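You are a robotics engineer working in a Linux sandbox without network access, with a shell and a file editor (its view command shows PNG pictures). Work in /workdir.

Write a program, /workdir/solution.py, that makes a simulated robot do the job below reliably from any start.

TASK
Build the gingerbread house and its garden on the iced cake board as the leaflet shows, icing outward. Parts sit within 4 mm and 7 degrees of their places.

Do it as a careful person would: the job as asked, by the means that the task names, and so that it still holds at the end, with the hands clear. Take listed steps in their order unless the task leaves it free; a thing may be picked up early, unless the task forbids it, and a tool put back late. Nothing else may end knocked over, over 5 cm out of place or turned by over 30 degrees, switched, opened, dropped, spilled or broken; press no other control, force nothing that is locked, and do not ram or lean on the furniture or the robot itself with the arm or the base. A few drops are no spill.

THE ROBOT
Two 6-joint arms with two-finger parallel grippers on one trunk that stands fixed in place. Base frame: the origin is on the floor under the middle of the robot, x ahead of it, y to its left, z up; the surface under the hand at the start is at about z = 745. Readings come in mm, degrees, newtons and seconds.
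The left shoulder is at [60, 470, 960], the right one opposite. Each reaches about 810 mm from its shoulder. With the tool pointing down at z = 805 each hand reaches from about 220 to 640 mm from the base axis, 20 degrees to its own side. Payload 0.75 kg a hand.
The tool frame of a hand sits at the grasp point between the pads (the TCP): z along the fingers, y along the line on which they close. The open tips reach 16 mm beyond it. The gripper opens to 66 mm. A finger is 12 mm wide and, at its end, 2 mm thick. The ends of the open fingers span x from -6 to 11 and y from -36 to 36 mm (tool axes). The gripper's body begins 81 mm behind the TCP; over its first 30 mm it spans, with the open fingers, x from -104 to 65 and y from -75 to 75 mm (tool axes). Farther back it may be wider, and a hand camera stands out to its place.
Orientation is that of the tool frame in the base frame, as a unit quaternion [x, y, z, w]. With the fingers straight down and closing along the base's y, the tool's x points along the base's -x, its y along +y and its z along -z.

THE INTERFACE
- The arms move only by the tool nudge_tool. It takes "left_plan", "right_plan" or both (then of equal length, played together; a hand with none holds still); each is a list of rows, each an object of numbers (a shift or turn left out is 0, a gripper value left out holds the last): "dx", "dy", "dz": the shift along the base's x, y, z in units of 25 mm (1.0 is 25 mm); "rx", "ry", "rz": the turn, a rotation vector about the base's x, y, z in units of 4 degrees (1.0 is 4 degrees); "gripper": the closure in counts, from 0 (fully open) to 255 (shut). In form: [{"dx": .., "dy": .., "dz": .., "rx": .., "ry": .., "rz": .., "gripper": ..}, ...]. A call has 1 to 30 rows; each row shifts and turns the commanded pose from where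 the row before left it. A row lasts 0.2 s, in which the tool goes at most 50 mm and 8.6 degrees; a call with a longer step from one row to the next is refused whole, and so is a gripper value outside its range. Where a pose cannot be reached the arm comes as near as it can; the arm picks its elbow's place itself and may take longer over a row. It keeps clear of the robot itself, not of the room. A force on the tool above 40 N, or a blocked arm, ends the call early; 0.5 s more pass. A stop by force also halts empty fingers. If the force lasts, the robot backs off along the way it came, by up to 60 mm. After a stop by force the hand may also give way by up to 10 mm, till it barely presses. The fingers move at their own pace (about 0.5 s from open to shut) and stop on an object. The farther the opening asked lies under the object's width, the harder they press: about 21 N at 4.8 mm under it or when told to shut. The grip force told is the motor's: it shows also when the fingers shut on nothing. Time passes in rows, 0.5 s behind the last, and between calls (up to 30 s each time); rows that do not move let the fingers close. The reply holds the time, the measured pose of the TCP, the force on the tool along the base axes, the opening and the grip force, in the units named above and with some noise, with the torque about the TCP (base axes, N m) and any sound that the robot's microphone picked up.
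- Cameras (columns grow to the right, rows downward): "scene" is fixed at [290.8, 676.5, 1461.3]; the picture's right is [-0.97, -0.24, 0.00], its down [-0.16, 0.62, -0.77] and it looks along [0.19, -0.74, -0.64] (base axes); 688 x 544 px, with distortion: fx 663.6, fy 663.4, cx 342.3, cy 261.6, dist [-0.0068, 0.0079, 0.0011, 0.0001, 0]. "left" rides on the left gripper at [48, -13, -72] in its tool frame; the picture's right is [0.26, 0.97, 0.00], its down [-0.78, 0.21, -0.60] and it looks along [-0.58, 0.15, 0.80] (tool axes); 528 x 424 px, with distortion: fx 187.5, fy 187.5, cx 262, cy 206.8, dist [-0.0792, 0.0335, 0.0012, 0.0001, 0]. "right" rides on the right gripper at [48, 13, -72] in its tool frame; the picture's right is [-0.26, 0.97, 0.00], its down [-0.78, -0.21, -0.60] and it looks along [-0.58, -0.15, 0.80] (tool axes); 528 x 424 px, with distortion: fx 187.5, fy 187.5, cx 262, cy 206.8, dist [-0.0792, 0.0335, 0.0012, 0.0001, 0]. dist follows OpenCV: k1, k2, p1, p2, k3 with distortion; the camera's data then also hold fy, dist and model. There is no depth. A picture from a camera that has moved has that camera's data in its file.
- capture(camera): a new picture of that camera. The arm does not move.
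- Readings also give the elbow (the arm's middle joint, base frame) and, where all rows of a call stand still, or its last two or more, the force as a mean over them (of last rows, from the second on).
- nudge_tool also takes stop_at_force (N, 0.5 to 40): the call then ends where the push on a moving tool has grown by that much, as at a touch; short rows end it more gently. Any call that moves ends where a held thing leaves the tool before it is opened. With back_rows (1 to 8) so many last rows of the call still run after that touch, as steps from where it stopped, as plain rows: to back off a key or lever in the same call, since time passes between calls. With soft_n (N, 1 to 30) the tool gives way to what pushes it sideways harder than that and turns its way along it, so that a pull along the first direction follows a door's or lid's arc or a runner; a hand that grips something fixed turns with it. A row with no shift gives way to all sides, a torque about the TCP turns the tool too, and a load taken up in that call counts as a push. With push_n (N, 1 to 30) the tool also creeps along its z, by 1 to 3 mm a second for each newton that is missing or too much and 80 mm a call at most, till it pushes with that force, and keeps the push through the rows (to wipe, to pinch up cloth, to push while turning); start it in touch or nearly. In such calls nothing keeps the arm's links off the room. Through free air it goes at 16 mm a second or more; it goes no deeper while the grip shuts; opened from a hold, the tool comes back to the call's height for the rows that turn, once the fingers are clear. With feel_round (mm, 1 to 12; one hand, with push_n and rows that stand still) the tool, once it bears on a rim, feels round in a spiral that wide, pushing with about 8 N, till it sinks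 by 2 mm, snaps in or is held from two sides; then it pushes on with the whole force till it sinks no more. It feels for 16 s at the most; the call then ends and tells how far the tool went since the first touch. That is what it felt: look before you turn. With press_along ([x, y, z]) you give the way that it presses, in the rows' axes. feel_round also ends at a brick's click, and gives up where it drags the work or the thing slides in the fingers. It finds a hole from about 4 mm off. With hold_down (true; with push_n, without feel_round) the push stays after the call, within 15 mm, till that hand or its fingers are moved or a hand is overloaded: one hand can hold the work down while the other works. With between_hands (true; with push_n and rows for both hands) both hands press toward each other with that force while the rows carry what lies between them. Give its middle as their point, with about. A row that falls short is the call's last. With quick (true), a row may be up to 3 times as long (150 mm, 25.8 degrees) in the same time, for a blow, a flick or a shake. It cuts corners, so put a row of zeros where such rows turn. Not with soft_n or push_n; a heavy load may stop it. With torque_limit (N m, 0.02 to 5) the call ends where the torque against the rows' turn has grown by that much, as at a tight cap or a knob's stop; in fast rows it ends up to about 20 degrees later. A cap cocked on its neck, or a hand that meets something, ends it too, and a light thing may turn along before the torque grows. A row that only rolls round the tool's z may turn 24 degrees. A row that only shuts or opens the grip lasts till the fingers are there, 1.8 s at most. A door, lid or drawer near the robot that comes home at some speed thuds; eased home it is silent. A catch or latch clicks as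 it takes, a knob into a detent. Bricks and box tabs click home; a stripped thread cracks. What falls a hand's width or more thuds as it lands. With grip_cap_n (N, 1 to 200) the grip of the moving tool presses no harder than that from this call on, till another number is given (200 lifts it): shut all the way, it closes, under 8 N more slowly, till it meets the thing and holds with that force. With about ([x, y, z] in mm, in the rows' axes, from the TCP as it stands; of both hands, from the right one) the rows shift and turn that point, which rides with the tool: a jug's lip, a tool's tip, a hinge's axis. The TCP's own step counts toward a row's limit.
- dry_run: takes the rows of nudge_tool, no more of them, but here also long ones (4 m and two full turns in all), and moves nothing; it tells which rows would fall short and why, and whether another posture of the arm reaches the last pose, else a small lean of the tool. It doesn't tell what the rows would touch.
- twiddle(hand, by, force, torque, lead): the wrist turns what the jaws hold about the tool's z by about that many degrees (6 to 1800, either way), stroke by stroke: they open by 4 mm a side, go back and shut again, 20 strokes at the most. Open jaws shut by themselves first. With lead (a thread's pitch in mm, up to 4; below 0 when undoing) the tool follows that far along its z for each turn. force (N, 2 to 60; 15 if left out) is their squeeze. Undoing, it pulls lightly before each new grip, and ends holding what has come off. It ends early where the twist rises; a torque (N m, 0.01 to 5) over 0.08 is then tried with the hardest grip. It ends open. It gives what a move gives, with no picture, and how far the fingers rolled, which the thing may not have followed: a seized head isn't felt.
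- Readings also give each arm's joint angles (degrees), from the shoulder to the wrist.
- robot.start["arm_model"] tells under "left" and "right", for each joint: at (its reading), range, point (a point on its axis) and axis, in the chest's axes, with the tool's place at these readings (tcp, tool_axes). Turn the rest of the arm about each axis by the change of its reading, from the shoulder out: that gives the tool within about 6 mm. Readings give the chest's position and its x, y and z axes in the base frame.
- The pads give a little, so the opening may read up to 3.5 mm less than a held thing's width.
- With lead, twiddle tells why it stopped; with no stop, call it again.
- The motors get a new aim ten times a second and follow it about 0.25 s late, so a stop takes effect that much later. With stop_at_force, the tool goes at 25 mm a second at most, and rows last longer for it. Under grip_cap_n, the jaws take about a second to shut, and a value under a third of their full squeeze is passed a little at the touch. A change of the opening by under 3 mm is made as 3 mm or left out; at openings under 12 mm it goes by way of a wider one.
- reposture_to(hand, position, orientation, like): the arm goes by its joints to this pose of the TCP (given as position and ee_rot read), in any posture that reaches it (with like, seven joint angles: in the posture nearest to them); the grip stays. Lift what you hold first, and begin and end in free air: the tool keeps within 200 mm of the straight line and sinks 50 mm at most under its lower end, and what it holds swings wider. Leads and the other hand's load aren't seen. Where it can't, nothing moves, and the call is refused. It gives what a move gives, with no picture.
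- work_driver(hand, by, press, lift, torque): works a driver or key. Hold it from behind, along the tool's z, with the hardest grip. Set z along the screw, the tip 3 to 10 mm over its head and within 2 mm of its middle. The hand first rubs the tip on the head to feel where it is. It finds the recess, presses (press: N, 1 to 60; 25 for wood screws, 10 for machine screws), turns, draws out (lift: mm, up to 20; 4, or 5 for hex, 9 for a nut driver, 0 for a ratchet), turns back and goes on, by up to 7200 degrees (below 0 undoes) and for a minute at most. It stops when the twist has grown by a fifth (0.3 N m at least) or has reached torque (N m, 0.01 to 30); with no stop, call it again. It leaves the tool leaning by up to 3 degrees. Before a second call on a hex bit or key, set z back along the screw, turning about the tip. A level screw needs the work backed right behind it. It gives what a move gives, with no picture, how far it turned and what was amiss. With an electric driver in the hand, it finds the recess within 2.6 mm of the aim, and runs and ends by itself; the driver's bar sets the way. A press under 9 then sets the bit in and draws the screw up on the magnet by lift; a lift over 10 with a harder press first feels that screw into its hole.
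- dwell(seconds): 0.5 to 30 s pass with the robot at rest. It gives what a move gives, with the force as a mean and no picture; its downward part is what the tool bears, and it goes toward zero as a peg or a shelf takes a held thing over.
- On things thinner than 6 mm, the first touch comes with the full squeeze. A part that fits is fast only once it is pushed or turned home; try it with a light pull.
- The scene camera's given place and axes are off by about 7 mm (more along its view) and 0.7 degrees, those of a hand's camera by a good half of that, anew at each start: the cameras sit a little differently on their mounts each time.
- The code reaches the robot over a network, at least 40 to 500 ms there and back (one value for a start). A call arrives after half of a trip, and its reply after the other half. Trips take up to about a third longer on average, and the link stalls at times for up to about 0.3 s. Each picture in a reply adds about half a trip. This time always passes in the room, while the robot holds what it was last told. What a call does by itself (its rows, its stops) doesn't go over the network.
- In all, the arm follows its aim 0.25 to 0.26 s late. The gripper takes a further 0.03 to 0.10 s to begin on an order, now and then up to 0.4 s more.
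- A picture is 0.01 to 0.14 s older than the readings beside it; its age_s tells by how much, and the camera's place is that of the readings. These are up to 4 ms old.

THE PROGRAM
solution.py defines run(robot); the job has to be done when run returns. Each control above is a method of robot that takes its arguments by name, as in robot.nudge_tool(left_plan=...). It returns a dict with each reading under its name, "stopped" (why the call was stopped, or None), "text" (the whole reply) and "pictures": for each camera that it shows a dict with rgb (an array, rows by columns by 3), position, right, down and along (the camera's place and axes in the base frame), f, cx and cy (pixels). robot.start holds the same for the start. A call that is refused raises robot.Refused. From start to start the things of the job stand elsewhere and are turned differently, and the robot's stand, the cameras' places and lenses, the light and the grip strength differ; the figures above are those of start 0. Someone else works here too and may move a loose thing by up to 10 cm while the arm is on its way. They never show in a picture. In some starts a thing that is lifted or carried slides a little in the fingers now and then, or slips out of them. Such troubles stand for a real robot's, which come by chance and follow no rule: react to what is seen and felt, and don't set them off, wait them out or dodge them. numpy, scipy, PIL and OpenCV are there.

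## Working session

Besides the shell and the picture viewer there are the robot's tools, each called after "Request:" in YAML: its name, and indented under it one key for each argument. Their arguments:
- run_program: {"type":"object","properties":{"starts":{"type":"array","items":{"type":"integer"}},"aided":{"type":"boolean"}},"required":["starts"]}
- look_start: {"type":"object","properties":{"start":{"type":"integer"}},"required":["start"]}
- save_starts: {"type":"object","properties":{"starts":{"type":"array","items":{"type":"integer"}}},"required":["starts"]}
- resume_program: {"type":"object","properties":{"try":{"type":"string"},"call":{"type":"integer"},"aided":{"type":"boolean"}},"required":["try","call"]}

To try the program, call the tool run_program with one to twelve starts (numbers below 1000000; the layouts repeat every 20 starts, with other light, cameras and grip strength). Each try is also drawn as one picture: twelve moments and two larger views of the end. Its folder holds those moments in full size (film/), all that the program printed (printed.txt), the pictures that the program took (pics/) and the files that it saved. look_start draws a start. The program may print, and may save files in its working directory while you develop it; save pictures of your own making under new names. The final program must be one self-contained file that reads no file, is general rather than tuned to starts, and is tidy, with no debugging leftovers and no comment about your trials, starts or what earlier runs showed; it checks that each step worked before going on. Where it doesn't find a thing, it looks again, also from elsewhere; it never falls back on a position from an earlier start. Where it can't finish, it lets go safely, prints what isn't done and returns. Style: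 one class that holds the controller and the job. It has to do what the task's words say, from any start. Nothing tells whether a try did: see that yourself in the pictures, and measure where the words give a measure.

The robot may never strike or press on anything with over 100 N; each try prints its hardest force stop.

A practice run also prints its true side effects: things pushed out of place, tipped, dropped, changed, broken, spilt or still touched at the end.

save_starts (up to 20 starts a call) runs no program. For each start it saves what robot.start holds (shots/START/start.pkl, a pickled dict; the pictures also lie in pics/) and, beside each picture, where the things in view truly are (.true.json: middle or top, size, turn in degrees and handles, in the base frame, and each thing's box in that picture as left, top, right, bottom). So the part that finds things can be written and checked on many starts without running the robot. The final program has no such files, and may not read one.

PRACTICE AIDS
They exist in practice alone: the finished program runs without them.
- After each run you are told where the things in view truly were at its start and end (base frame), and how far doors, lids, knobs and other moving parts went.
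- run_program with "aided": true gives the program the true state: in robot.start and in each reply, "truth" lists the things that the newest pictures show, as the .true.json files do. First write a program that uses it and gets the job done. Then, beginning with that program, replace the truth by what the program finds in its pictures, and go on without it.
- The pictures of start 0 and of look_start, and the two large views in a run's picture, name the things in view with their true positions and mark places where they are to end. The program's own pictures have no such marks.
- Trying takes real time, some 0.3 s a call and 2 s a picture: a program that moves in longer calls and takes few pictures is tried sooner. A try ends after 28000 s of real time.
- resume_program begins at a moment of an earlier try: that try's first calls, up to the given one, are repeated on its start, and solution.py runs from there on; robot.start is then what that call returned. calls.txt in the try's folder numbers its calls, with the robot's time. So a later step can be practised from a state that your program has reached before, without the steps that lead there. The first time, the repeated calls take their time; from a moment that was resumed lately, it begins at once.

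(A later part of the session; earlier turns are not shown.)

```bash
cd /workdir && cat src/g_robot.py
```

```text
# ---------------------------------------------------------------- the controller and the job

class Setback(Exception):
    """A step did not work out; the job goes on from what is then seen and held."""


def read_angles(hand, reply):
    """An arm's joint angles, refined by the finer readings of its tool's and its elbow's places."""
    q = np.delete(reply[hand + "_joint angles"], 2) * JOINT_SIGN[hand] * DEG
    T, points, axes = chain(hand, q)
    fine = 0.04 * DEG
    J = np.r_[np.cross(axes, T[:3, 3] - points).T / 0.05, np.cross(axes, points[2] - points).T * [1, 1, 0, 0, 0, 0] / 0.1,
              axes.T / fine, np.eye(6) / fine]
    turn = rotvec(Rotation.from_quat(reply[hand + "_ee_rot"]).as_matrix() @ T[:3, :3].T)
    miss = np.r_[(reply[hand + "_position"] - T[:3, 3]) / 0.05, (reply[hand + "_elbow"] - points[2]) / 0.1, turn / fine, np.zeros(6)]
    return q + np.linalg.lstsq(J, miss, rcond=None)[0]


PATIENCE = 14  # how many tries in a row may bring no part into its place
SCATTER = np.mgrid[-6:6.1:0.6, -6:6.1:0.6].reshape(2, -1).T  # where a place may truly be, from where it is seen
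STIFFNESS = 1000.0 * np.array([43, 265, 227, 25, 37, 10])  # of the joints, in N mm per radian
AIM_NOISE = six(0.5, 0.17)
BAND_DOUBT = DEG * np.array([0.03, 0.1, 0.12, 0.1, 0.12, 0.08, 0.02, 0.07, 0.06, 0.05, 0.06, 0.05])


def friction_band(arm, q):
    """By how much the joints stand beyond their aims: in the middle, and how far friction keeps them off it."""
    load = levers(arm.hand, q)
    middle = np.array([0, -0.24, 0.3, 0, 0, 0]) + load * [0, 1.67, 0, 2.3, 3, 0]
    half = np.array([0.17, 0.36, 0.38, 0.25, 0.25, 0.22]) + np.abs(load) * [0, 0.85, 0, 0, 0, 0]
    return middle * DEG + arm.band[:6], np.maximum(half * DEG + arm.band[6:], 0.03 * DEG)


def tool_jacobian(hand, q):
    """How the tool is nudged by each joint."""
    T, points, axes = chain(hand, q)
    return adjoint(inv(T)) @ np.c_[np.cross(points, axes), axes].T


def yielding(arm, point, force):
    """By how much the joints give way as the hand presses on a point with a force."""
    _, points, axes = chain(arm.hand, arm.q)
    return np.cross(axes, point - points) @ force / STIFFNESS


def joint_scatter(arm):
    """The covariance of the motors' aims."""
    A = np.linalg.inv(tool_jacobian(arm.hand, arm.q)) * AIM_NOISE
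    return A @ A.T + np.eye(6) * (0.03 * DEG) ** 2


def learn_band(arm, miss, sense):
    """Corrects the friction band by what the joints that slid in that sense missed; what was learnt elsewhere fades."""
    keep, arm.band_at = np.exp(-np.linalg.norm(arm.q - arm.band_at) / (30 * DEG)), arm.q
    arm.band, P = arm.band * keep, arm.band_P * keep ** 2 + np.diag(BAND_DOUBT ** 2) * (1.01 - keep ** 2)
    slid = sense != 0
    H = np.c_[np.eye(6), -np.diag(sense)][slid]
    gain = P @ H.T @ np.linalg.inv(H @ P @ H.T + joint_scatter(arm)[slid][:, slid])
    arm.band, arm.band_P = arm.band + gain @ np.clip(miss[slid], -0.6 * DEG, 0.6 * DEG), P - gain @ H @ P


def gauge(tool, points, way=Z):
    """Turns a nudge of the tool into the errors that count: those of points that ride with it, less so along way."""
    across = (np.eye(3) - 0.65 * np.outer(way, way)) @ tool[:3, :3] / np.sqrt(len(points))
    return np.vstack([across @ adjoint(pose(-p))[:3] for p in points] + [np.eye(6)[3:] * 22])


def fine_step(arm, T, W):
    """The joint steps toward pose T, of only those joints that do more good than their scatter does harm."""
    A, error, scatter = W @ tool_jacobian(arm.hand, arm.q), W @ offset(world(arm.tool), T), joint_scatter(arm)
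    steps = []
    for used in list(itertools.product((0, 1), repeat=6))[1:]:
        B = A * used
        step = np.linalg.solve(B.T @ B + np.eye(6) * 25, B.T @ error)
        steps.append((np.sum(np.square(error - B @ step)) + np.trace(B @ scatter @ B.T), step))
    return min(steps, key=lambda pair: pair[0])[1]


class Builder:
    def __init__(self, robot):
        self.robot, self.rng, self.belief = robot, np.random.default_rng(0), new_belief()
        self.arms, self.bodies, self.orders, self.reply = {}, [], {}, robot.start
        self.front, self.homes, self.board_goal, self.board_ready, self.inspected = 300, [], None, False, False
        self.overseer = new_frame(self.belief, camera_pose(robot.start["pictures"]["scene"]), six([6, 6, 12], 0.6))
        for hand in HANDS:
            view, q = make_view(robot.start["pictures"][hand]), read_angles(hand, robot.start)
            mount = inv(forward(hand, q)) @ view.T
            arm = self.arms[hand] = new_arm(self.belief, hand, q, mount)
            vars(arm).update(given_mount=mount, lens=view, gap=robot.start[hand + "_finger_gap"], held=None, grasp=None, exit=None,
                             aim=None, band=np.zeros(12), band_P=np.diag(BAND_DOUBT ** 2), band_at=q)
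            view.frame = arm.camera
            fingers = [new_frame(self.belief, pose(Y * side * arm.gap / 2), six(0, 0), arm.tool, form=FINGERS[side], colour="finger")
                       for side in (-1, 1)]
            fit(self.belief, view, fingers, list, blurs=(9, 6, 4, 2.5, 1.5))
        self.board = self.add_body("board", BOARD, "icing")
        self.add_body("leaflet", LEAFLET, "white")
        for name, (form, contents) in HOLDERS.items():
            base = self.add_body(name, form, "wood")
            for part, T in contents:
                self.add_body(part, KINDS[part].form, KINDS[part].colour, base, T)
        for name, places in STEPS:
            for _ in places[len(self.parts(name)):]:
                self.add_body(name, KINDS[name].form, KINDS[name].colour)

    def add_body(self, name, form, colour, parent=None, T=np.eye(4)):
        sigma = six([2, 0.6, 0.3], [1.5, 0.2, 0.4]) if form.slabs else six([3, 0.5, 4], [0.3, 3, 0])
        self.bodies.append(new_frame(self.belief, T, sigma, parent, name=name, form=form, colour=colour, kind=KINDS.get(name),
                                     known=False, last=None, haunts=[], ghosts=[], misses=0, place=None, seat=None, stopovers=0))
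        return self.bodies[-1]

    def parts(self, name):
        return [body for body in self.bodies if body.name == name]

    # ---- moving

    def other(self, arm):
        return self.arms[HANDS[arm.hand == "left"]]

    def command(self, arm, control, **arguments):
        """Calls a control that moves the arm, and notes the readings."""
        try:
            self.reply = control(**arguments)
        except self.robot.Refused as refusal:
            arm.aim = None
            raise Setback(f"the {arm.hand} arm refused: {refusal}")
        for hand, each in self.arms.items():
            set_angles(self.belief, each, read_angles(hand, self.reply))
            each.gap = self.reply[hand + "_finger_gap"]
        if self.reply["stopped"]:
            arm.aim = None
            raise Setback(f"the {arm.hand} arm was stopped: {self.reply['stopped']}")

    def take_aim(self, arm, aim):
        """Gives the motors a new aim near the present posture."""
        arm.aim, T = aim, forward(arm.hand, aim)
        self.command(arm, self.robot.reposture_to, hand=arm.hand, position=T[:3, 3].tolist(),
                     orientation=Rotation.from_matrix(T[:3, :3]).as_quat().tolist(), like=list(self.reply[arm.hand + "_joint angles"]))

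    def rest(self, arm):
        """Aims the motors so that the arm neither creeps nor presses."""
        aim = arm.q - friction_band(arm, arm.q)[0]
        if arm.aim is None or np.abs(aim - arm.aim).max() > 0.45 * DEG:
            self.take_aim(arm, aim)

    def send(self, arm, aims, gap=None, **more):
        """Plays joint aims as rows, one or more for each."""
        rows, T = [], forward(arm.hand, arm.aim)
        for aim in aims:
            goal = forward(arm.hand, aim)
            step = np.r_[(goal[:3, 3] - T[:3, 3]) / 25, rotvec(goal[:3, :3] @ T[:3, :3].T) / (4 * DEG)]
            count = int(max(np.linalg.norm(step[:3]), np.linalg.norm(step[3:])) / 1.95) + 1
            rows += [dict(zip(("dx", "dy", "dz", "rx", "ry", "rz"), (step / count).tolist())) for _ in range(count)]
            T = goal
        if gap is not None:
            rows[0]["gripper"] = int(np.clip(round((65.9 - gap) / 0.2555), 0, 255)) if gap > 0 else 255
        arm.aim = aims[-1]
        for first in range(0, len(rows), 30):
            self.command(arm, self.robot.nudge_tool, **{arm.hand + "_plan": rows[first:first + 30]}, **more)

    def set_gap(self, arm, gap, force=GRIP):
        """Opens or shuts the fingers while the arm stands still."""
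        self.rest(arm)
        self.send(arm, [arm.aim] * (3 if gap else 7), gap, grip_cap_n=force)

    def inch(self, arm, T, W=None, free=True, give=0):
        """One small step toward tool pose T, aiming ahead by what friction holds back and by what the joints are to give.
        In free air it learns how much the friction is, and stops at anything in the way."""
        start, step = arm.q, fine_step(arm, T, gauge(T, [PINCH], np.zeros(3)) if W is None else W)
        if leeway(start + step).min() < -7 * DEG:
            raise Setback(f"the {arm.hand} arm does not reach")
        sense = np.sign(step) * (np.abs(step) > 0.025 * DEG)
        goal, (middle, half) = start + step * np.abs(sense), friction_band(arm, start)
        self.take_aim(arm, goal - middle + half * sense + give)
        if free and apart(forward(arm.hand, goal), forward(arm.hand, arm.q))[0] > 8:
            self.rest(arm)
            raise Setback(f"something is in the way of the {arm.hand} hand")
        learn_band(arm, arm.q - goal, sense * (np.abs(step) > 0.05 * DEG) * free)

    def glide(self, arm, T, pace=10.0, W=None, free=True):
        """Moves the tool straight to pose T in steps of about pace mm, the first one shorter."""
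        start = world(arm.tool)
        shift, turn = apart(start, T)
        count = int((shift + 110 * turn) / pace + 1.5)
        for k in range(1, count + 1):
            self.inch(arm, between(start, T, (k - 0.6) / (count - 0.6)), W, free)

    def settle(self, arm, T, W, within, free=True):
        """Brings the tool to pose T, correcting till the gauge shows no more than that."""
        for attempt in range(7):
            if np.linalg.norm(W @ offset(world(arm.tool), T)) < within * (1 + attempt / 12):
                break
            self.glide(arm, T, W=W, free=free)

    def travel(self, arm, goal, gap=None, make_way=True):
        """Takes the arm to joint readings by a free route; the other one makes way if it has to and may."""
        other = self.other(arm)
        if make_way and slack(carried_solids(arm, goal), crowd(carried_solids(other, other.q), -np.inf), 35) < 35:
            self.retire(other)
        self.rest(arm)
        if gap is not None and gap > arm.gap + 1:
            self.set_gap(arm, gap)
        route = find_route(arm, goal, self.obstacles(arm), self.rng)
        if route is None and make_way:
            self.retire(other)
        for keep in (16, 9, 4):
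            route = route or find_route(arm, goal, self.obstacles(arm), self.rng, keep)
        if route is None:
            raise Setback(f"no free way for the {arm.hand} arm")
        aims = []
        for a, b in zip([arm.q] + route, route):
            shift, turn = apart(forward(arm.hand, a), forward(arm.hand, b))
            count = int(max(shift / 32, max(turn, np.abs(b - a).max()) / (6 * DEG))) + 2
            share = np.arange(count + 1) / count
            for q in a + np.outer(share - 0.6 * np.sin(2 * np.pi * share) / (2 * np.pi), b - a):
                middle, half = friction_band(arm, q)
                aims.append(q - middle + half * np.clip((b - a) / (0.2 * DEG), -1, 1))
        self.send(arm, aims + aims[-1:] * 2 + [goal - middle], gap)

    def retire(self, arm):
        """Draws an arm back to its own side."""
        home = DEG * np.array([30 if arm.hand == "left" else -30, -24, 112, 0, 80, np.clip(arm.q[5] / DEG, -120, 120)])
        if np.abs(arm.q - home)[:5].max() > 5 * DEG:
            self.travel(arm, home, make_way=False)

    # ---- seeing

    def solids(self, without=()):
        return [solid(body.form, world(body), body.colour, body) for body in self.bodies
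                if body.known and not any(body is left_out for left_out in without)]

    def scene(self):
        loose = self.solids([arm.held for arm in self.arms.values()])
        return loose + [part for arm in self.arms.values() for part in carried_solids(arm, arm.q)]

    def obstacles(self, arm):
        other = self.other(arm)
        return crowd(self.solids([arm.held, other.held]) + carried_solids(other, other.q) + self.unknown() + BOUNDS)

    def picture(self, arm=None):
        """A view from an arm's camera, or else from the scene camera."""
        camera = arm.hand if arm else "scene"
        view = make_view(self.robot.capture(camera=camera)["pictures"][camera])
        if arm:
            set_angles(self.belief, arm, inverse(arm.hand, view.T @ inv(arm.given_mount)))
        else:
            loosen(self.belief, self.overseer, six(0.3, 0.02))
        view.frame = arm.camera if arm else self.overseer
        view.T = world(view.frame)
        return view

    def freedom(self, body):
        """By how much a thing may have shifted unseen: in the fingers, on what bears it, or not at all in its place."""
        upright = np.abs(world(body)[2, :3]) > 0.9
        if self.holder(body):
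            return six(3, 5)
        return six(np.where(upright, 0.5, 6), np.where(upright, 4, 0.3)) * (body.place is None)

    def examine(self, view, bodies):
        """Fits bodies to a view. One whose outline is not found is sought farther round; failing that, it keeps its pose.
        Tells for each whether it was found, or None if it is out of sight."""
        verdicts, bodies, astray = {}, list(bodies), None
        for body in bodies:
            loosen(self.belief, body, self.freedom(body) * 0.04 * (body.parent is None))
        while bodies:
            kept = snapshot(self.belief)
            wide = [id(body) in (astray or ()) for body in bodies]
            for body in itertools.compress(bodies, wide):
                loosen(self.belief, body, self.freedom(body))
            view.T = world(view.frame)
            spread = max(doubt(self.belief, body, view.frame, body.form.box) * view.K[0, 0]
                         / np.linalg.norm(apply(world(body), body.form.middle) - view.T[:3, 3]) for body in bodies)
            blurs = [blur for blur in (10, 7, 5, 3.5, 2.5, 1.5) if blur < spread] if spread > 4 else ()
            groups = fit(self.belief, view, bodies, self.scene, (8, 4, 2.5) if spread > 1.5 else (4, 2.5), blurs)
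            spare = []
            for body, widely in zip(bodies, wide):
                good, sought = body.sighting = support(groups, body)
                spare.append(good / sought - (0.65 if widely else 0.5) if sought >= 10 else -1 * widely)
                verdicts[id(body)] = None if sought < 10 and not widely else bool(spare[-1] >= 0)
            if min(spare) >= 0:
                break
            restore(self.belief, kept)
            if astray is None:
                astray = [id(body) for body, left in zip(bodies, spare) if left < 0 and self.freedom(body).any()]
                if astray:
                    continue
            del bodies[int(np.argmin(spare))]
        view.T = world(view.frame)
        return list(verdicts.values())

    def look(self, arm, bodies):
        return self.examine(self.picture(arm), bodies)

    def watch(self, arm, bodies, f, other, points, keep_off=(), good=0.6, anew=False):
        """Takes an arm to where its camera tells best how frame f lies against the other; keeps it off some solids."""
        def left_at(q):
            kept, before = snapshot(self.belief), arm.q
            set_angles(self.belief, arm, q)
            left = foreseen_doubt(self.belief, arm.lens, bodies, self.scene(), f, other, points)
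            arm.q = before
            restore(self.belief, kept)
            return left

        things = crowd(self.obstacles(arm).solids + list(keep_off))
        target = apply(world(f), np.mean(points, 0))
        choices = [(left_at(arm.q) / good + 10 * anew, arm.q)] if slack(carried_solids(arm, arm.q), things, 20) >= 20 else []
        if not choices or choices[0][0] > 1:
            for rank, (q, cost) in enumerate(viewpoints(arm, target, self.rng)):
                if all(stride(arm.hand, p, q) > 90 for _, p in choices) and slack(carried_solids(arm, q), things, 28) >= 28:
                    choices.append((left_at(q) / good + 0.05 * cost, q))
                if len(choices) > 14 or rank > 150 and len(choices) > 4:
                    break
        if not choices:
            raise Setback(f"no place for the {arm.hand} camera")
        q = min(choices, key=lambda choice: choice[0])[1]
        if q is not arm.q:
            self.travel(arm, q, make_way=False)

    def overlook(self, points, weight):
        """A view from where a hand's camera has the most of some weighted points in sight, and how well it shows each."""
        best, most = None, -np.inf
        for arm in [arm for arm in self.arms.values() if not arm.held] or self.arms.values():
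            things = crowd(self.solids([arm.held]) + self.unknown() + BOUNDS)
            for target in self.rng.choice(points, 4, p=weight / weight.sum()):
                free = ((q, cost) for q, cost in viewpoints(arm, target, self.rng, 170, 420, 500)
                        if slack(carried_solids(arm, q), things, 28) >= 28)
                for q, cost in itertools.islice(free, 0, 24, 3):
                    arm.lens.T = forward(arm.hand, true_angles(arm, q)) @ arm.camera.T
                    seen = clearness(arm.lens, carried_solids(arm, q) + self.solids([arm.held]), points)
                    merit = seen @ weight / weight.sum() - 0.02 * cost
                    if merit > most:
                        best, most = (arm, q, seen), merit
        if best is None:
            raise Setback("no place to look from")
        arm, q, seen = best
        self.travel(arm, q)
        return self.picture(arm), seen

    def unknown(self):
        """The room that missing boards and racks may take up with what they bear."""
        lost = [body for body in self.bodies if not body.known and not body.kind]
        if any(body.last is None for body in lost):
            return UNKNOWN
        return [solid(member.form, world(member)) for body in lost for member in self.family(body)]

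    # ---- finding

    def family(self, body):
        return [body] + [other for other in self.bodies if other.parent is body]

    def lose(self, body):
        """Notes that a thing, with all that it bears, is not where it was believed to be."""
        if self.holder(body):
            self.holder(body).held = None
        else:
            body.haunts = [(body.parent, body.T)]
        hang(self.belief, body, None)
        body.last, body.place = world(body)[:3, 3], None
        for member in self.family(body):
            member.known = False

    def level(self, places):
        """The height of what bears things at some places."""
        z = np.full(len(places), TABLE)
        for s in self.solids():
            if s.form is BOARD or s.form is CANDY_BOARD:
                p, top = apply(inv(s.T), lifted(places[:, :2], 0)), s.form.slabs[0].box[1]
                z[np.all(np.abs(p[:, :2]) < top[:2], 1)] = s.T[2, 3] + top[2]
        return z

    def try_pose(self, view, body, parent, T):
        """Fits a missing thing to a view from pose T on, which changes the belief.
        Tells how many points of its outline were found and were looked for, and what share of it is in sight."""
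        upright, members = np.abs(T[2, :3]) > 0.9, self.family(body)
        set_frame(self.belief, body, T, six(2.5, 2.5) if parent else six(np.where(upright, 1.2, 40), np.where(upright, 20, 0.3)), parent)
        groups = fit(self.belief, view, members, self.scene, (8, 5, 4, 2.5))
        good, sought = support(groups)
        if body.form is LOLLIPOP and groups:
            stem = groups[0].good[groups[0].colours == "white"]
            good = min(good, int(sought * stem.sum() / max(len(stem), 12) * 1.3))
        points = self.rng.choice(np.concatenate([apply(world(member), member.form.balls[:, :3]) for member in members]), 100)
        others = [s for s in self.scene() if not any(s.body is member for member in members)]
        return good, sought, np.mean(in_sight(view, others, points))

    def candidates(self, view, body, reach):
        """The poses on the table, within reach of its last place, in which a missing thing has the right colours in a view."""
        known = explained(view, self.scene() + [solid(NEAR_BEADS, world(self.board), "pink")] * self.board.known)
        area = np.array(PART_AREA if body.kind else LEAFLET_AREA if body.form is LEAFLET else HOLDER_AREA)
        if body.last is not None:
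            area[:, :2] = np.clip(body.last[:2] + np.array([[-reach], [reach]]), *PART_AREA[:, :2])
        found = []
        for rest in lying_poses(body.form):
            probe = make_probe([solid(member.form, rest if member is body else rest @ member.T) for member in self.family(body)], self.rng)
            ring = ring_round(body.form, rest, self.rng) if body.kind else None
            found += [(score, flat(*place, self.level(place[None])[0]) @ rest)
                      for place, score in spot(view, probe, ring, known, self.level, area, self.rng)]
        found = sorted((pair for pair in found if all(apart(pair[1], T)[0] > 40 for T in body.ghosts)), key=lambda pair: -pair[0])
        return [T for score, T in found[:8 if body.form is LEAFLET else 4] if score > max(0.12, found[0][0] / 2)]

    def seek(self, view, body, enough, reach):
        """Looks for a missing thing in a view, of whose outline enough has to be found; else gives places where it may be."""
        trials, leads, best, most = body.haunts + [(None, T) for T in self.candidates(view, body, reach)], [], None, 0
        for member in self.family(body):
            member.known = True
        for parent, T in trials:
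            for turn in (0, np.pi) if body.name in HOLDERS else (0,):
                kept = snapshot(self.belief)
                good, sought, shown = self.try_pose(view, body, parent, T @ flat(0, 0, turn, 0))
                if good >= max(enough * sought, 9 if body.kind else 60) and shown > 0.6 and 2 * good - sought > most:
                    best, most = snapshot(self.belief), 2 * good - sought
                promising = good >= max(0.5 * sought, 5 if body.kind else 30)
                leads += [world(body)[:3, 3]] * promising
                restore(self.belief, kept)
                if not promising:
                    break
        if best:
            restore(self.belief, best)
        for member in self.family(body):
            member.known = best is not None
        view.T = world(view.frame)
        return [] if best else leads

    def hunt(self, bodies):
        """Looks for missing things, by turns from the scene camera and from ever new places of the hands."""
        def near(places, reach):
            return np.any([np.linalg.norm((points - place)[:, :2], axis=1) < reach for place in places] or [False], 0)

        points = lifted(np.mgrid[250:780:35, -600:440:35].reshape(2, -1).T, TABLE + 15)
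        unseen, leads = 1.0 + 20 * near([body.last for body in bodies if body.last is not None], 130) + 0 * points[:, 0], []
        for look in range(24):
            if all(body.known for body in bodies):
                return
            if look == 1:
                for arm in self.arms.values():
                    self.retire(arm)
            if look and look % 2 == 0:
                view, seen = self.overlook(points, unseen * (1 + 25 * near(leads, 40 if bodies[0].kind else 110)))
                unseen *= 1 - 0.85 * seen
            else:
                view = self.picture()
            self.examine(view, [s.body for s in self.solids() if not self.holder(s.body)])
            for body in bodies:
                if not body.known:
                    body.ghosts = body.ghosts if look < 14 else []
                    leads += self.seek(view, body, (0.9 if body.form is LEAFLET else 0.78) - 0.007 * look, 125 + 2 * look ** 2)
        raise Setback(" and ".join(body.name for body in bodies if not body.known) + " not found")

    def find_missing(self):
        """Finds the big things first, and the red gumdrop last, when no lollipop can be taken for it."""
        lost = [body for body in self.bodies if not body.known and body.parent is None]
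        for rank in range(3):
            self.hunt([body for body in lost if bool(body.kind) + (body.name == "red gumdrop") == rank])
```

```bash
cd /workdir && cat src/h_job.py
```

```text
    # ---- handling

    def holder(self, part):
        return next((arm for arm in self.arms.values() if arm.held is part), None)

    def company(self, part, reach):
        """The part and the things near it."""
        middle = apply(world(part), part.form.middle)
        return [part] + [body for body in self.bodies if body.known and body is not part and body.form is not LEAFLET
                         and not self.holder(body) and box_distance(body.form.box, apply(inv(world(body)), middle)) < reach]

    def confirm(self, arm, part):
        """Looks at a part and its neighbours; one that is not seen where it was is missing."""
        bodies = self.company(part, 40)
        verdicts = self.look(arm, bodies)
        if verdicts[0] is False and not self.holder(part):
            self.lose(next((body for body, found in zip(bodies, verdicts) if body is part.parent and found is False), part))
            raise Setback(f"the {part.name} is not where it was")

    def leave(self, arm):
        """Takes the hand out of a tight spot by the way that it came."""
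        exit_, arm.exit = arm.exit, None
        if exit_ is not None:
            self.glide(arm, exit_, free=not arm.held)
            self.rest(arm)

    def let_go(self, arm):
        arm.held = None
        self.set_gap(arm, arm.grasp.width + PLAY)
        arm.exit = backed(world(arm.tool), arm.grasp.depth + 16)
        self.leave(arm)

    def grips(self, arm):
        return max(arm.grasp.width - 5, 1.5) < arm.gap < arm.grasp.width + 3

    def reach_for(self, arm, part, option, grip, press=0.0):
        """Brings the open fingers round a part, by sight, and shuts them on it."""
        def tool(back):
            return backed(world(part) @ option.G, back)

        pinch, standoff = [apply(option.G, PINCH)], option.depth + 14
        if doubt(self.belief, part, arm.tool, pinch) > 3:
            self.watch(arm, self.company(part, 40), part, arm.tool, pinch, good=1.5)
            self.confirm(arm, part)
        self.travel(arm, angles_for(arm, tool(standoff + 6)), option.width + PLAY, self.holder(part) is None)
        self.confirm(arm, part)
        arm.grasp, arm.exit, W = option, tool(standoff + 6), gauge(tool(0), [PINCH])
        self.settle(arm, tool(standoff), W, 1.8)
        self.glide(arm, tool(0))
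        self.settle(arm, tool(0), W, 1.1)
        if press:
            self.inch(arm, shifted(tool(0), -Z * press), W, free=False)
        self.set_gap(arm, 0, grip)
        if not self.grips(arm):
            self.let_go(arm)
            raise Setback(f"the fingers missed the {part.name}")

    def take_over(self, arm, part):
        """Notes that a part now rides with the arm, centred and squared up by its fingers."""
        H = inv(world(arm.tool)) @ world(part)
        by_faces = part.form.slabs and abs(H[1, 1]) > 0.7
        if by_faces:
            H = pose(PINCH) @ pose(R=rot(np.cross(H[:3, 1], Y) * np.sign(H[1, 1]))) @ pose(-PINCH) @ H
        middle = apply(H, part.kind.centre if part.form is LOLLIPOP else apply(inv(H), PINCH) * (X + Z if by_faces else Z))
        if not self.holder(part):
            part.haunts = [(part.parent, part.T)]
        set_frame(self.belief, part, shifted(H, -Y * middle[1]), six(1.0, 1.5), arm.tool)
        arm.held = part

    def check_hold(self, arm, bodies=()):
        """Sees how the part lies in the fingers now."""
        part = arm.held
        if not self.grips(arm):
            raise Setback(f"the {part.name} has slipped out")
        loosen(self.belief, part, six(0.6, 0.8))
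        self.look(arm, [part, *bodies])

    def pick(self, part, option):
        arm = self.arms[option.hand]
        part.misses += 1
        if part.misses > 3:
            self.lose(part)
            part.ghosts, part.haunts, part.misses = part.ghosts + [world(part)], [], 0
            raise Setback(f"that was not the {part.name}")
        self.reach_for(arm, part, option, part.kind.grip)
        self.take_over(arm, part)
        part.misses = 0
        arm.exit = shifted(world(arm.tool), option.way * option.rise)
        self.leave(arm)
        self.check_hold(arm)

    def hand_over(self, part, option):
        giver, taker = self.holder(part), self.arms[option.hand]
        self.travel(giver, angles_for(giver, option.meeting @ inv(part.T)))
        self.check_hold(giver)
        self.reach_for(taker, part, option, part.kind.grip)
        self.take_over(taker, part)
        taker.exit = None
        self.let_go(giver)
        self.check_hold(taker)

    def set_down(self, part, option):
        """Lays a part down for the time being."""
        arm = self.holder(part)
        self.travel(arm, angles_for(arm, shifted(option.T, Z * 34) @ inv(part.T)))
        self.check_hold(arm, self.company(part, 120)[1:])
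        arm.exit = world(arm.tool)
        self.glide(arm, shifted(option.T, Z * 4) @ inv(part.T))
        self.inch(arm, shifted(option.T, -Z) @ inv(part.T), free=False)
        hang(self.belief, part, None)
        loosen(self.belief, part, six(2, 4))
        self.let_go(arm)

    def standing(self, part, seat):
        """How high a part's keys stand above a seat on the board, how far aside (in the seat's axes), and its angle to the seat."""
        D = inv(world(self.board) @ seat) @ world(part)
        D = min((D @ turn for turn in symmetries(part.kind)), key=lambda T: -np.trace(T))
        off, way = apply(D, part.kind.keys) - part.kind.keys, part.kind.way
        angle = np.linalg.norm(rotvec(D[:3, :3])) if part.form.slabs else np.arccos(min(D[2, 2], 1))
        return Record(height=np.mean(off @ way), top=np.max(off @ way), aside=off.mean(0) * (way == 0), angle=angle)

    def sits(self, part, seat, drop=0):
        stands = self.standing(part, seat)
        return -4 < stands.top - drop < 2.8 and np.linalg.norm(stands.aside) < (3 if part.form is STICK else 5) and stands.angle < 6 * DEG

    def over_seat(self, part, height, aside=0):
        """The tool's pose that holds a part at a height above its seat."""
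        return world(self.board) @ part.seat @ pose(part.kind.way * height + aside) @ inv(part.T)

    def sight(self, part, base, cameras):
        """Sees anew how a part stands to the board and to the parts in their places; tells whether each camera found it."""
        for body in base[1:]:
            if body.place is not None:
                set_frame(self.belief, body, body.place, six(0.7, 0.4), self.board)
        loosen(self.belief, part, six(0.7, 1.0))
        loosen(self.belief, self.board, six([0.8, 0.8, 0.2], [0.05, 0.05, 0.4]))
        found, boards = zip(*[self.look(camera, [part] + base)[:2] for camera in cameras])
        if False in boards and True not in boards:
            self.lose(self.board)
            raise Setback("the board is not where it was")
        return found

    def lower(self, part, stop, aside, W):
        """Takes a part down to a height; where it is held back, it is pushed straight along its way. Tells whether it got there."""
        arm, kind, force = self.holder(part), part.kind, 0
        way = (world(self.board) @ part.seat)[:3, :3] @ kind.way
        while (before := self.standing(part, part.seat).height) > stop + 1:
            step = 1.5 if force else min(max(before - stop, 3), 8 if kind.engage + 8 < before < kind.clear - 5 else 4.5)
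            give = yielding(arm, apply(world(part), kind.keys.mean(0)), -way * force)
            self.inch(arm, self.over_seat(part, before - step, aside), W, False, give)
            stands = self.standing(part, part.seat)
            if before - stands.height > 1.3:
                aside, force = stands.aside if force else aside, 0
            elif force >= kind.push or stands.height < 1.5:
                return False
            else:
                force += 2.5
        return True

    def put(self, part, option):
        """Lowers a part into its place under the eyes of all cameras, and lets it go there.
        Where it does not go in, it is tried wherever the place is then most likely to be."""
        arm, kind, part.seat = self.holder(part), part.kind, option.seat
        spotter, way = self.other(arm), (world(self.board) @ part.seat)[:3, :3] @ kind.way
        self.travel(arm, angles_for(arm, self.over_seat(part, kind.clear + 22)))
        base = [self.board] + [body for body in self.company(part, kind.clear + 90)[1:] if body.parent is self.board]
        self.check_hold(arm, base)
        arm.exit, part.haunts = self.over_seat(part, kind.clear + 22), [(self.board, part.seat)]
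        self.glide(arm, self.over_seat(part, kind.clear + 8))
        guesses, down = SCATTER @ np.eye(3)[kind.way == 0], False
        for attempt in range(18):
            self.rest(arm)
            if not self.grips(arm):
                raise Setback(f"the {part.name} has slipped out")
            if attempt % 6 == 0:
                loosen(self.belief, part, six([2, 0.5, 2] if part.form.slabs else 1, [1, 2.5, 1] if part.form.slabs else 3))
                self.look(arm, [part] + base)
                way_in = [s for rise in (0, kind.clear) for s in hand_solids(arm.hand, self.over_seat(part, rise), 30)]
                self.watch(spotter, [part] + base, part, self.board, kind.keys, way_in, anew=attempt > 0)
                odds = (1 + np.sum(guesses ** 2, 1) / 4) ** -2
            self.sight(part, base, (spotter, None, arm))
            stands = self.standing(part, part.seat)
            if attempt and self.sits(part, part.seat, kind.drop):
                break
            hover = stands.height if attempt else kind.clear + 3
            if attempt and not down:
                hover += 4.5
                odds = odds * (1 - 0.92 * np.exp(-np.sum(((guesses - stands.aside) / kind.play) ** 4, 1)))
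                self.inch(arm, shifted(world(arm.tool), way * 5), free=False)
            chance = np.exp(-np.sum(((guesses[:, None] - guesses) / kind.play) ** 2, 2)) @ odds
            aside = guesses[np.argmax(chance)] if stands.height > kind.engage - 5 else 0
            W = gauge(world(arm.tool), apply(part.T, kind.keys), way)
            self.settle(arm, self.over_seat(part, hover, aside), W, 0.85 if hover < kind.engage + 12 else 1.2, hover > kind.clear)
            down = self.lower(part, kind.engage + 3.5 if hover > kind.engage + 12 else kind.drop or -3, aside, W)
        else:
            raise Setback(f"the {part.name} does not go in")
        hang(self.belief, part, self.board)
        part.T = shifted(part.T, -part.seat[:3, :3] @ kind.way * kind.drop)
        self.let_go(arm)
        loosen(self.belief, part, six(1.0, 1.2))
        found = self.sight(part, base, (spotter, None, arm))
        if False in found and True not in found:
            self.lose(part)
        if not part.known or not self.sits(part, part.seat):
            raise Setback(f"the {part.name} does not sit in its place")
        part.place = option.place

    def slide(self, body, goal):
        """Slides the empty board or a rack over the table to a pose."""
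        for _ in range(4):
            start, (handle, grasps) = world(body), handle_grasps(body.form, self.rng)
            shift, turn = apart(start, goal)
            if shift < 12 and turn < 5 * DEG:
                return
            end = between(start, goal, min(1, 125 / shift))
            skew = np.abs(np.cross(grasps.lever @ start[:3, :3].T, unit(end[:3, 3] - start[:3, 3]))[:, 2])
            offers = [make_offer(arm, handle, grasps, start[None], Z, 0) for arm in self.arms.values()]
            for offer in offers:
                offer.cost = offer.cost + strain(offer.arm, end @ grasps.G) + skew / 30
            things, fixed = crowd(self.solids([body]) + BOUNDS), crowd(self.solids(self.family(body)) + BOUNDS)
            options = [o for offer in offers for o in free_options(offer, things, 6) if slack(hand_solids(o.hand, end @ o.G, 30), fixed) > 0]
            if not options:
                raise Setback(f"no grasp slides the {body.name}")
            option = min(options, key=lambda o: o.cost)
            arm = self.arms[option.hand]
            self.reach_for(arm, body, option, 25, press=2.5)
            grasp = inv(world(body)) @ world(arm.tool)
            aim = shifted(end @ grasp, -Z * 1.5)
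            self.glide(arm, aim, free=False)
            lag = (aim - world(arm.tool))[:3, 3] * (X + Y)
            self.inch(arm, shifted(aim, unit(lag) * min(np.linalg.norm(lag), 20)), free=False)
            self.rest(arm)
            moved = world(arm.tool) @ inv(grasp)
            body.T = flat(*moved[:2, 3], yaw_of(moved), start[2, 3])
            loosen(self.belief, body, six([5, 5, 0], [0, 0, 3]))
            self.let_go(arm)
            self.glide(arm, backed(world(arm.tool), 25), 15)
            self.confirm(arm, body)

    # ---- planning

    def give_offers(self, kind, grasps, T, arms=None):
        """Each arm's offer to bring a part to its seat at pose T."""
        way = T[:3, :3] @ kind.way
        seats = shifted(T, way * kind.drop) @ symmetries(kind)
        return [make_offer(arm, kind, grasps, seats, way, kind.clear + 22) for arm in arms or self.arms.values()]

    def take_offers(self, kind, grasps, T, seated=False):
        """Each arm's offer to take up a part that has pose T, maybe in a seat on the board."""
        way, rise = (T[:3, :3] @ kind.way, kind.clear + 22) if seated else (Z, 34)
        return [make_offer(arm, kind, grasps, T[None], way, rise) for arm in self.arms.values()]

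    def held_grasp(self, arm):
        return Record(hand=arm.hand, G=inv(arm.held.T), width=arm.grasp.width, depth=arm.grasp.depth, cost=0)

    def stopover(self, part, gives, things, keep_off=()):
        """Options that lay a part down where it can be taken up with one of the grasps that give it, if any are named."""
        kind, arm, turns = part.kind, self.holder(part), symmetries(part.kind)
        grasps = gathered(kind, [self.held_grasp(arm)]) if arm else sample_grasps(kind, self.rng, 9000)
        if not arm:
            usable = np.any([np.isfinite(offer.cost[0]) for offer in self.take_offers(kind, grasps, world(part))], 0)
            grasps = chosen(grasps, np.flatnonzero(usable)[:250])
        onward = [(self.arms[hand], gathered(kind, [o for o in gives if o.hand == hand])) for hand in {o.hand for o in gives}]
        spots = []
        for T in resting_poses(kind, world(self.board), self.front, things, self.rng, keep_off):
            offers = [make_offer(taker, kind, later, T @ turns, Z, 34) for taker, later in onward]
            spots.append((min([offer.cost.min() for offer in offers] or [abs(T[1, 3] + 200) / 200]), T, offers))
        takes, best = [] if arm else self.take_offers(kind, grasps, world(part)), None
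        for cost, T, offers in sorted(spots, key=lambda spot: spot[0])[:60]:
            limit = best[-1].cost if best else np.inf
            if cost > limit - 1.5:
                break
            cost = min([o.cost for offer in offers for o in free_options(offer, things, 3)] or [np.inf if offers else cost])
            if cost < limit:
                lays = [make_offer(giver, kind, grasps, T @ turns, Z, 34) for giver in ([arm] if arm else self.arms.values())]
                plan = cheapest([[None, o] for o in free_options(lays[0], things, 3)] if arm else
                                [direct_options(take, lay, things, limit - cost) for take, lay in zip(takes, lays)])
                if plan:
                    plan[-1].cost += cost
                    best = cheapest([best, plan])
        if best:
            vars(best[-1]).update(place=None, seat=None, cost=best[-1].cost + STOPOVER_COST)
        return best

    def free_places(self, name):
        return [place for place in dict(STEPS)[name] if not any(part.place is place for part in self.parts(name))]

    def plan(self, part, place):
        """Options that bring a part to a place on the board, or nearer to it: one to take it, and one for each grasp after that."""
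        kind, board, arm = part.kind, world(self.board), self.holder(part)
        things, grasps = crowd(self.solids([part]) + BOUNDS), sample_grasps(kind, self.rng)
        offers = self.give_offers(kind, grasps, board @ place)
        if arm:
            takes = [self.held_grasp(arm)]
            plan = cheapest([None, o] for o in free_options(self.give_offers(kind, gathered(kind, takes), board @ place, [arm])[0], things))
        else:
            takes = self.take_offers(kind, grasps, world(part), part.parent is self.board)
            plan = cheapest(direct_options(take, give, things) for take, give in zip(takes, offers))
        if cost_of(plan) > 5.5:
            gives = [o for offer in offers for o in free_options(offer, things)]
            if kind.form.slabs or kind.form is STICK:
                takes = takes if arm else [o for offer in takes for o in free_options(offer, things)]
                plan = cheapest([plan, relay_options(self.arms, kind, takes, gives, things, self.rng)])
            elif gives and (not plan or part.stopovers < 2):
                plan = cheapest([plan, self.stopover(part, gives, things)])
        if plan and not hasattr(plan[-1], "place"):
            T = inv(board) @ plan[-1].T
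            plan[-1].place, plan[-1].seat = place, shifted(T, -T[:3, :3] @ kind.way * kind.drop)
        return plan

    def carry_out(self, part, plan):
        if not plan:
            raise Setback(f"no grasp brings the {part.name} to its place")
        if not self.holder(part):
            self.pick(part, plan[0])
        for option in plan[1:]:
            if option.hand != self.holder(part).hand:
                self.hand_over(part, option)
        part.stopovers += plan[-1].place is None
        if plan[-1].seat is None:
            self.set_down(part, plan[-1])
        else:
            self.put(part, plan[-1])

    def access(self, board, name, place):
        """What the cheapest grasp costs that gives a part into a place last of its step, with the board at that pose."""
        built = [solid(BOARD, board)] + [s for s in self.solids() if s.form is LEAFLET]
        for step, places in STEPS[:[step for step, _ in STEPS].index(name) + 1]:
            built += [solid(KINDS[step].form, board @ other) for other in places if other is not place]
        offers = self.give_offers(KINDS[name], sample_grasps(KINDS[name], self.rng, 1000), board @ place)
        return min([o.cost for offer in offers for o in free_options(offer, crowd(built), 4, 60)] or [np.inf])

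    def room_for(self, body, goal):
        """How much room the other boards and racks, with what they bear, leave a thing on its way to a pose."""
        fixed = [s for s in self.solids(self.family(body)) if not s.body.kind or s.body.parent]
        return slack(lane(body.form, world(body), goal)[1:], crowd(fixed + BOUNDS, -np.inf), 15)

    def working_pose(self):
        """A pose of the board, not far from its own, in which all places are within easy reach."""
        start, tasks = world(self.board), [(name, place) for name, places in STEPS[4:] for place in places]
        pulls = np.linspace(0, max(start[0, 3] - self.front - 65, 0), 6)
        moves = sorted(itertools.product(-pulls, np.arange(-180, 181, 30), [0]), key=np.linalg.norm)
        best, least = start, np.inf
        for move in moves:
            board = shifted(start, move)
            bother, worst = np.linalg.norm(move) / 160 + 0.6 * any(move), 0
            if bother + 0.8 > least:
                break
            room = self.room_for(self.board, board) if any(move) else 15
            bother += np.inf if room < 3 else (15 - room) / 20
            for task in list(tasks):
                if bother + worst >= least:
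                    break
                cost = self.access(board, *task)
                if cost > worst:
                    worst, tasks = cost, [task] + [other for other in tasks if other is not task]
            if bother + worst < least:
                best, least = board, bother + worst
        return best

    def reach_cost(self, part, move=0):
        grasps = sample_grasps(part.kind, self.rng, 800)
        return min(offer.cost.min() for offer in self.take_offers(part.kind, grasps, shifted(world(part), move)))

    def rack_pose(self, rack):
        """The nearest pose of a rack in which all that it bears is within easy reach."""
        start, parts = world(rack), self.family(rack)[1:]
        axis = start[:3, 1] * -np.sign(start[0, 1])
        for pull, way in itertools.product(range(25, 130, 15), (axis, -X)):
            goal = shifted(start, way * pull)
            if self.room_for(rack, goal) > 2 and all(self.reach_cost(part, way * (pull - 12)) < EASY for part in parts):
                return goal
        return start

    # ---- the job

    def fetch(self, body, goal):
        """Slides a thing to a pose, having laid aside the sweets that are in its way."""
        if apart(world(body), goal)[0] < 12:
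            return
        way = lane(body.form, world(body), goal)
        for part in self.bodies:
            if part.kind and part.parent is None and slack([solid(part.form, world(part), margin=10)], crowd(way[1:], -np.inf)) < 0:
                plan = self.stopover(part, [], crowd(self.solids([part]) + BOUNDS), way)
                if plan:
                    self.carry_out(part, plan)
        self.slide(body, goal)

    def recover(self):
        """Frees the hands after a setback and finds what is missing."""
        for arm in self.arms.values():
            if arm.held and not self.grips(arm):
                self.lose(arm.held)
            if arm.exit is not None and not arm.held:
                self.set_gap(arm, arm.grasp.width + PLAY)
            self.leave(arm)
        self.find_missing()

    def lay_down(self):
        """Empties the hands onto a free spot."""
        for part in [arm.held for arm in self.arms.values() if arm.held]:
            self.carry_out(part, self.stopover(part, [], crowd(self.solids([part]) + BOUNDS)))

    def next_task(self):
        """The part and the place that are due, or None."""
        for name, _ in STEPS:
            parts = self.parts(name)
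            for part in parts:
                if part.place is None and part.parent is self.board:
                    part.place = next((place for place in self.free_places(name) if self.sits(part, place)), None)
            free = self.free_places(name)
            if free:
                if len(free) > 1 and name not in self.orders:
                    self.orders[name] = max(free, key=lambda place: self.access(world(self.board), name, place))
                part = min((part for part in parts if part.place is None), key=lambda part: (not self.holder(part), part.parent is not self.board))
                return part, self.orders[name] if len(free) > 1 else free[0]
        return None

    def inspect(self):
        """Looks the work over from several sides; a part that bears no other and is off its place is due again."""
        parts = self.family(self.board)[1:]
        points, weight, verdicts = np.array([apply(world(part), part.form.middle) for part in parts]), np.ones(len(parts)), []
        for part in parts:
            set_frame(self.belief, part, part.place, six(1.5, 2.0), self.board)
        for _ in range(3):
            view, seen = self.overlook(points, weight)
            weight *= 1 - 0.85 * seen
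            verdicts.append(self.examine(view, [self.board] + parts)[1:])
        for part, found in zip(parts, zip(*verdicts)):
            gone = False in found and True not in found
            if part.kind.colour in ("ginger", "green"):
                if gone or not self.sits(part, part.place):
                    print(f"The {part.name} may have shifted.")
            elif gone:
                self.lose(part)
            elif not self.sits(part, part.place):
                part.place = None

    def advance(self):
        """Does the next piece of the job; tells whether there was one."""
        self.recover()
        if not self.homes:
            self.homes = [(body, world(body)) for body in self.bodies if body.name.endswith("rack")]
            self.front = min(apply(s.T, s.form.balls[:, :3])[:, 0].min() for s in self.solids())
        if not self.board_ready:
            self.lay_down()
            self.board_goal = self.working_pose() if self.board_goal is None else self.board_goal
            self.fetch(self.board, self.board_goal)
            self.board_ready = True
        task = self.next_task()
        if task:
            part, place = task
            if any(part.parent is rack for rack, _ in self.homes) and self.reach_cost(part) > EASY:
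                self.fetch(part.parent, self.rack_pose(part.parent))
            self.carry_out(part, self.plan(part, place))
            self.inspected = False
            return True
        for rack, home in self.homes:
            if apart(world(rack), home)[0] > 35:
                self.fetch(rack, home)
        if self.inspected:
            return False
        self.inspect()
        self.inspected = True
        return True

    def build(self):
        """Goes on with the job as long as it gets anywhere, and ends with the hands empty and clear."""
        most, patience = 0, PATIENCE
        while patience:
            try:
                if not self.advance():
                    break
            except Setback as setback:
                print(f"Setback: {setback}.")
            placed = sum(body.place is not None for body in self.bodies)
            most, patience = max(most, placed), PATIENCE if placed > most else patience - 1
        for action in [self.lay_down] * 3 + [lambda arm=arm: self.retire(arm) for arm in self.arms.values()] * 2:
            try:
                action()
            except Setback as setback:
                print(f"Setback: {setback}.")
        undone = [body.name for body in self.bodies if body.kind and body.place is None]
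        print("Not in place: " + ", ".join(undone) + "." if undone else "The house and its garden are built.")


def run(robot):
    Builder(robot).build()
```

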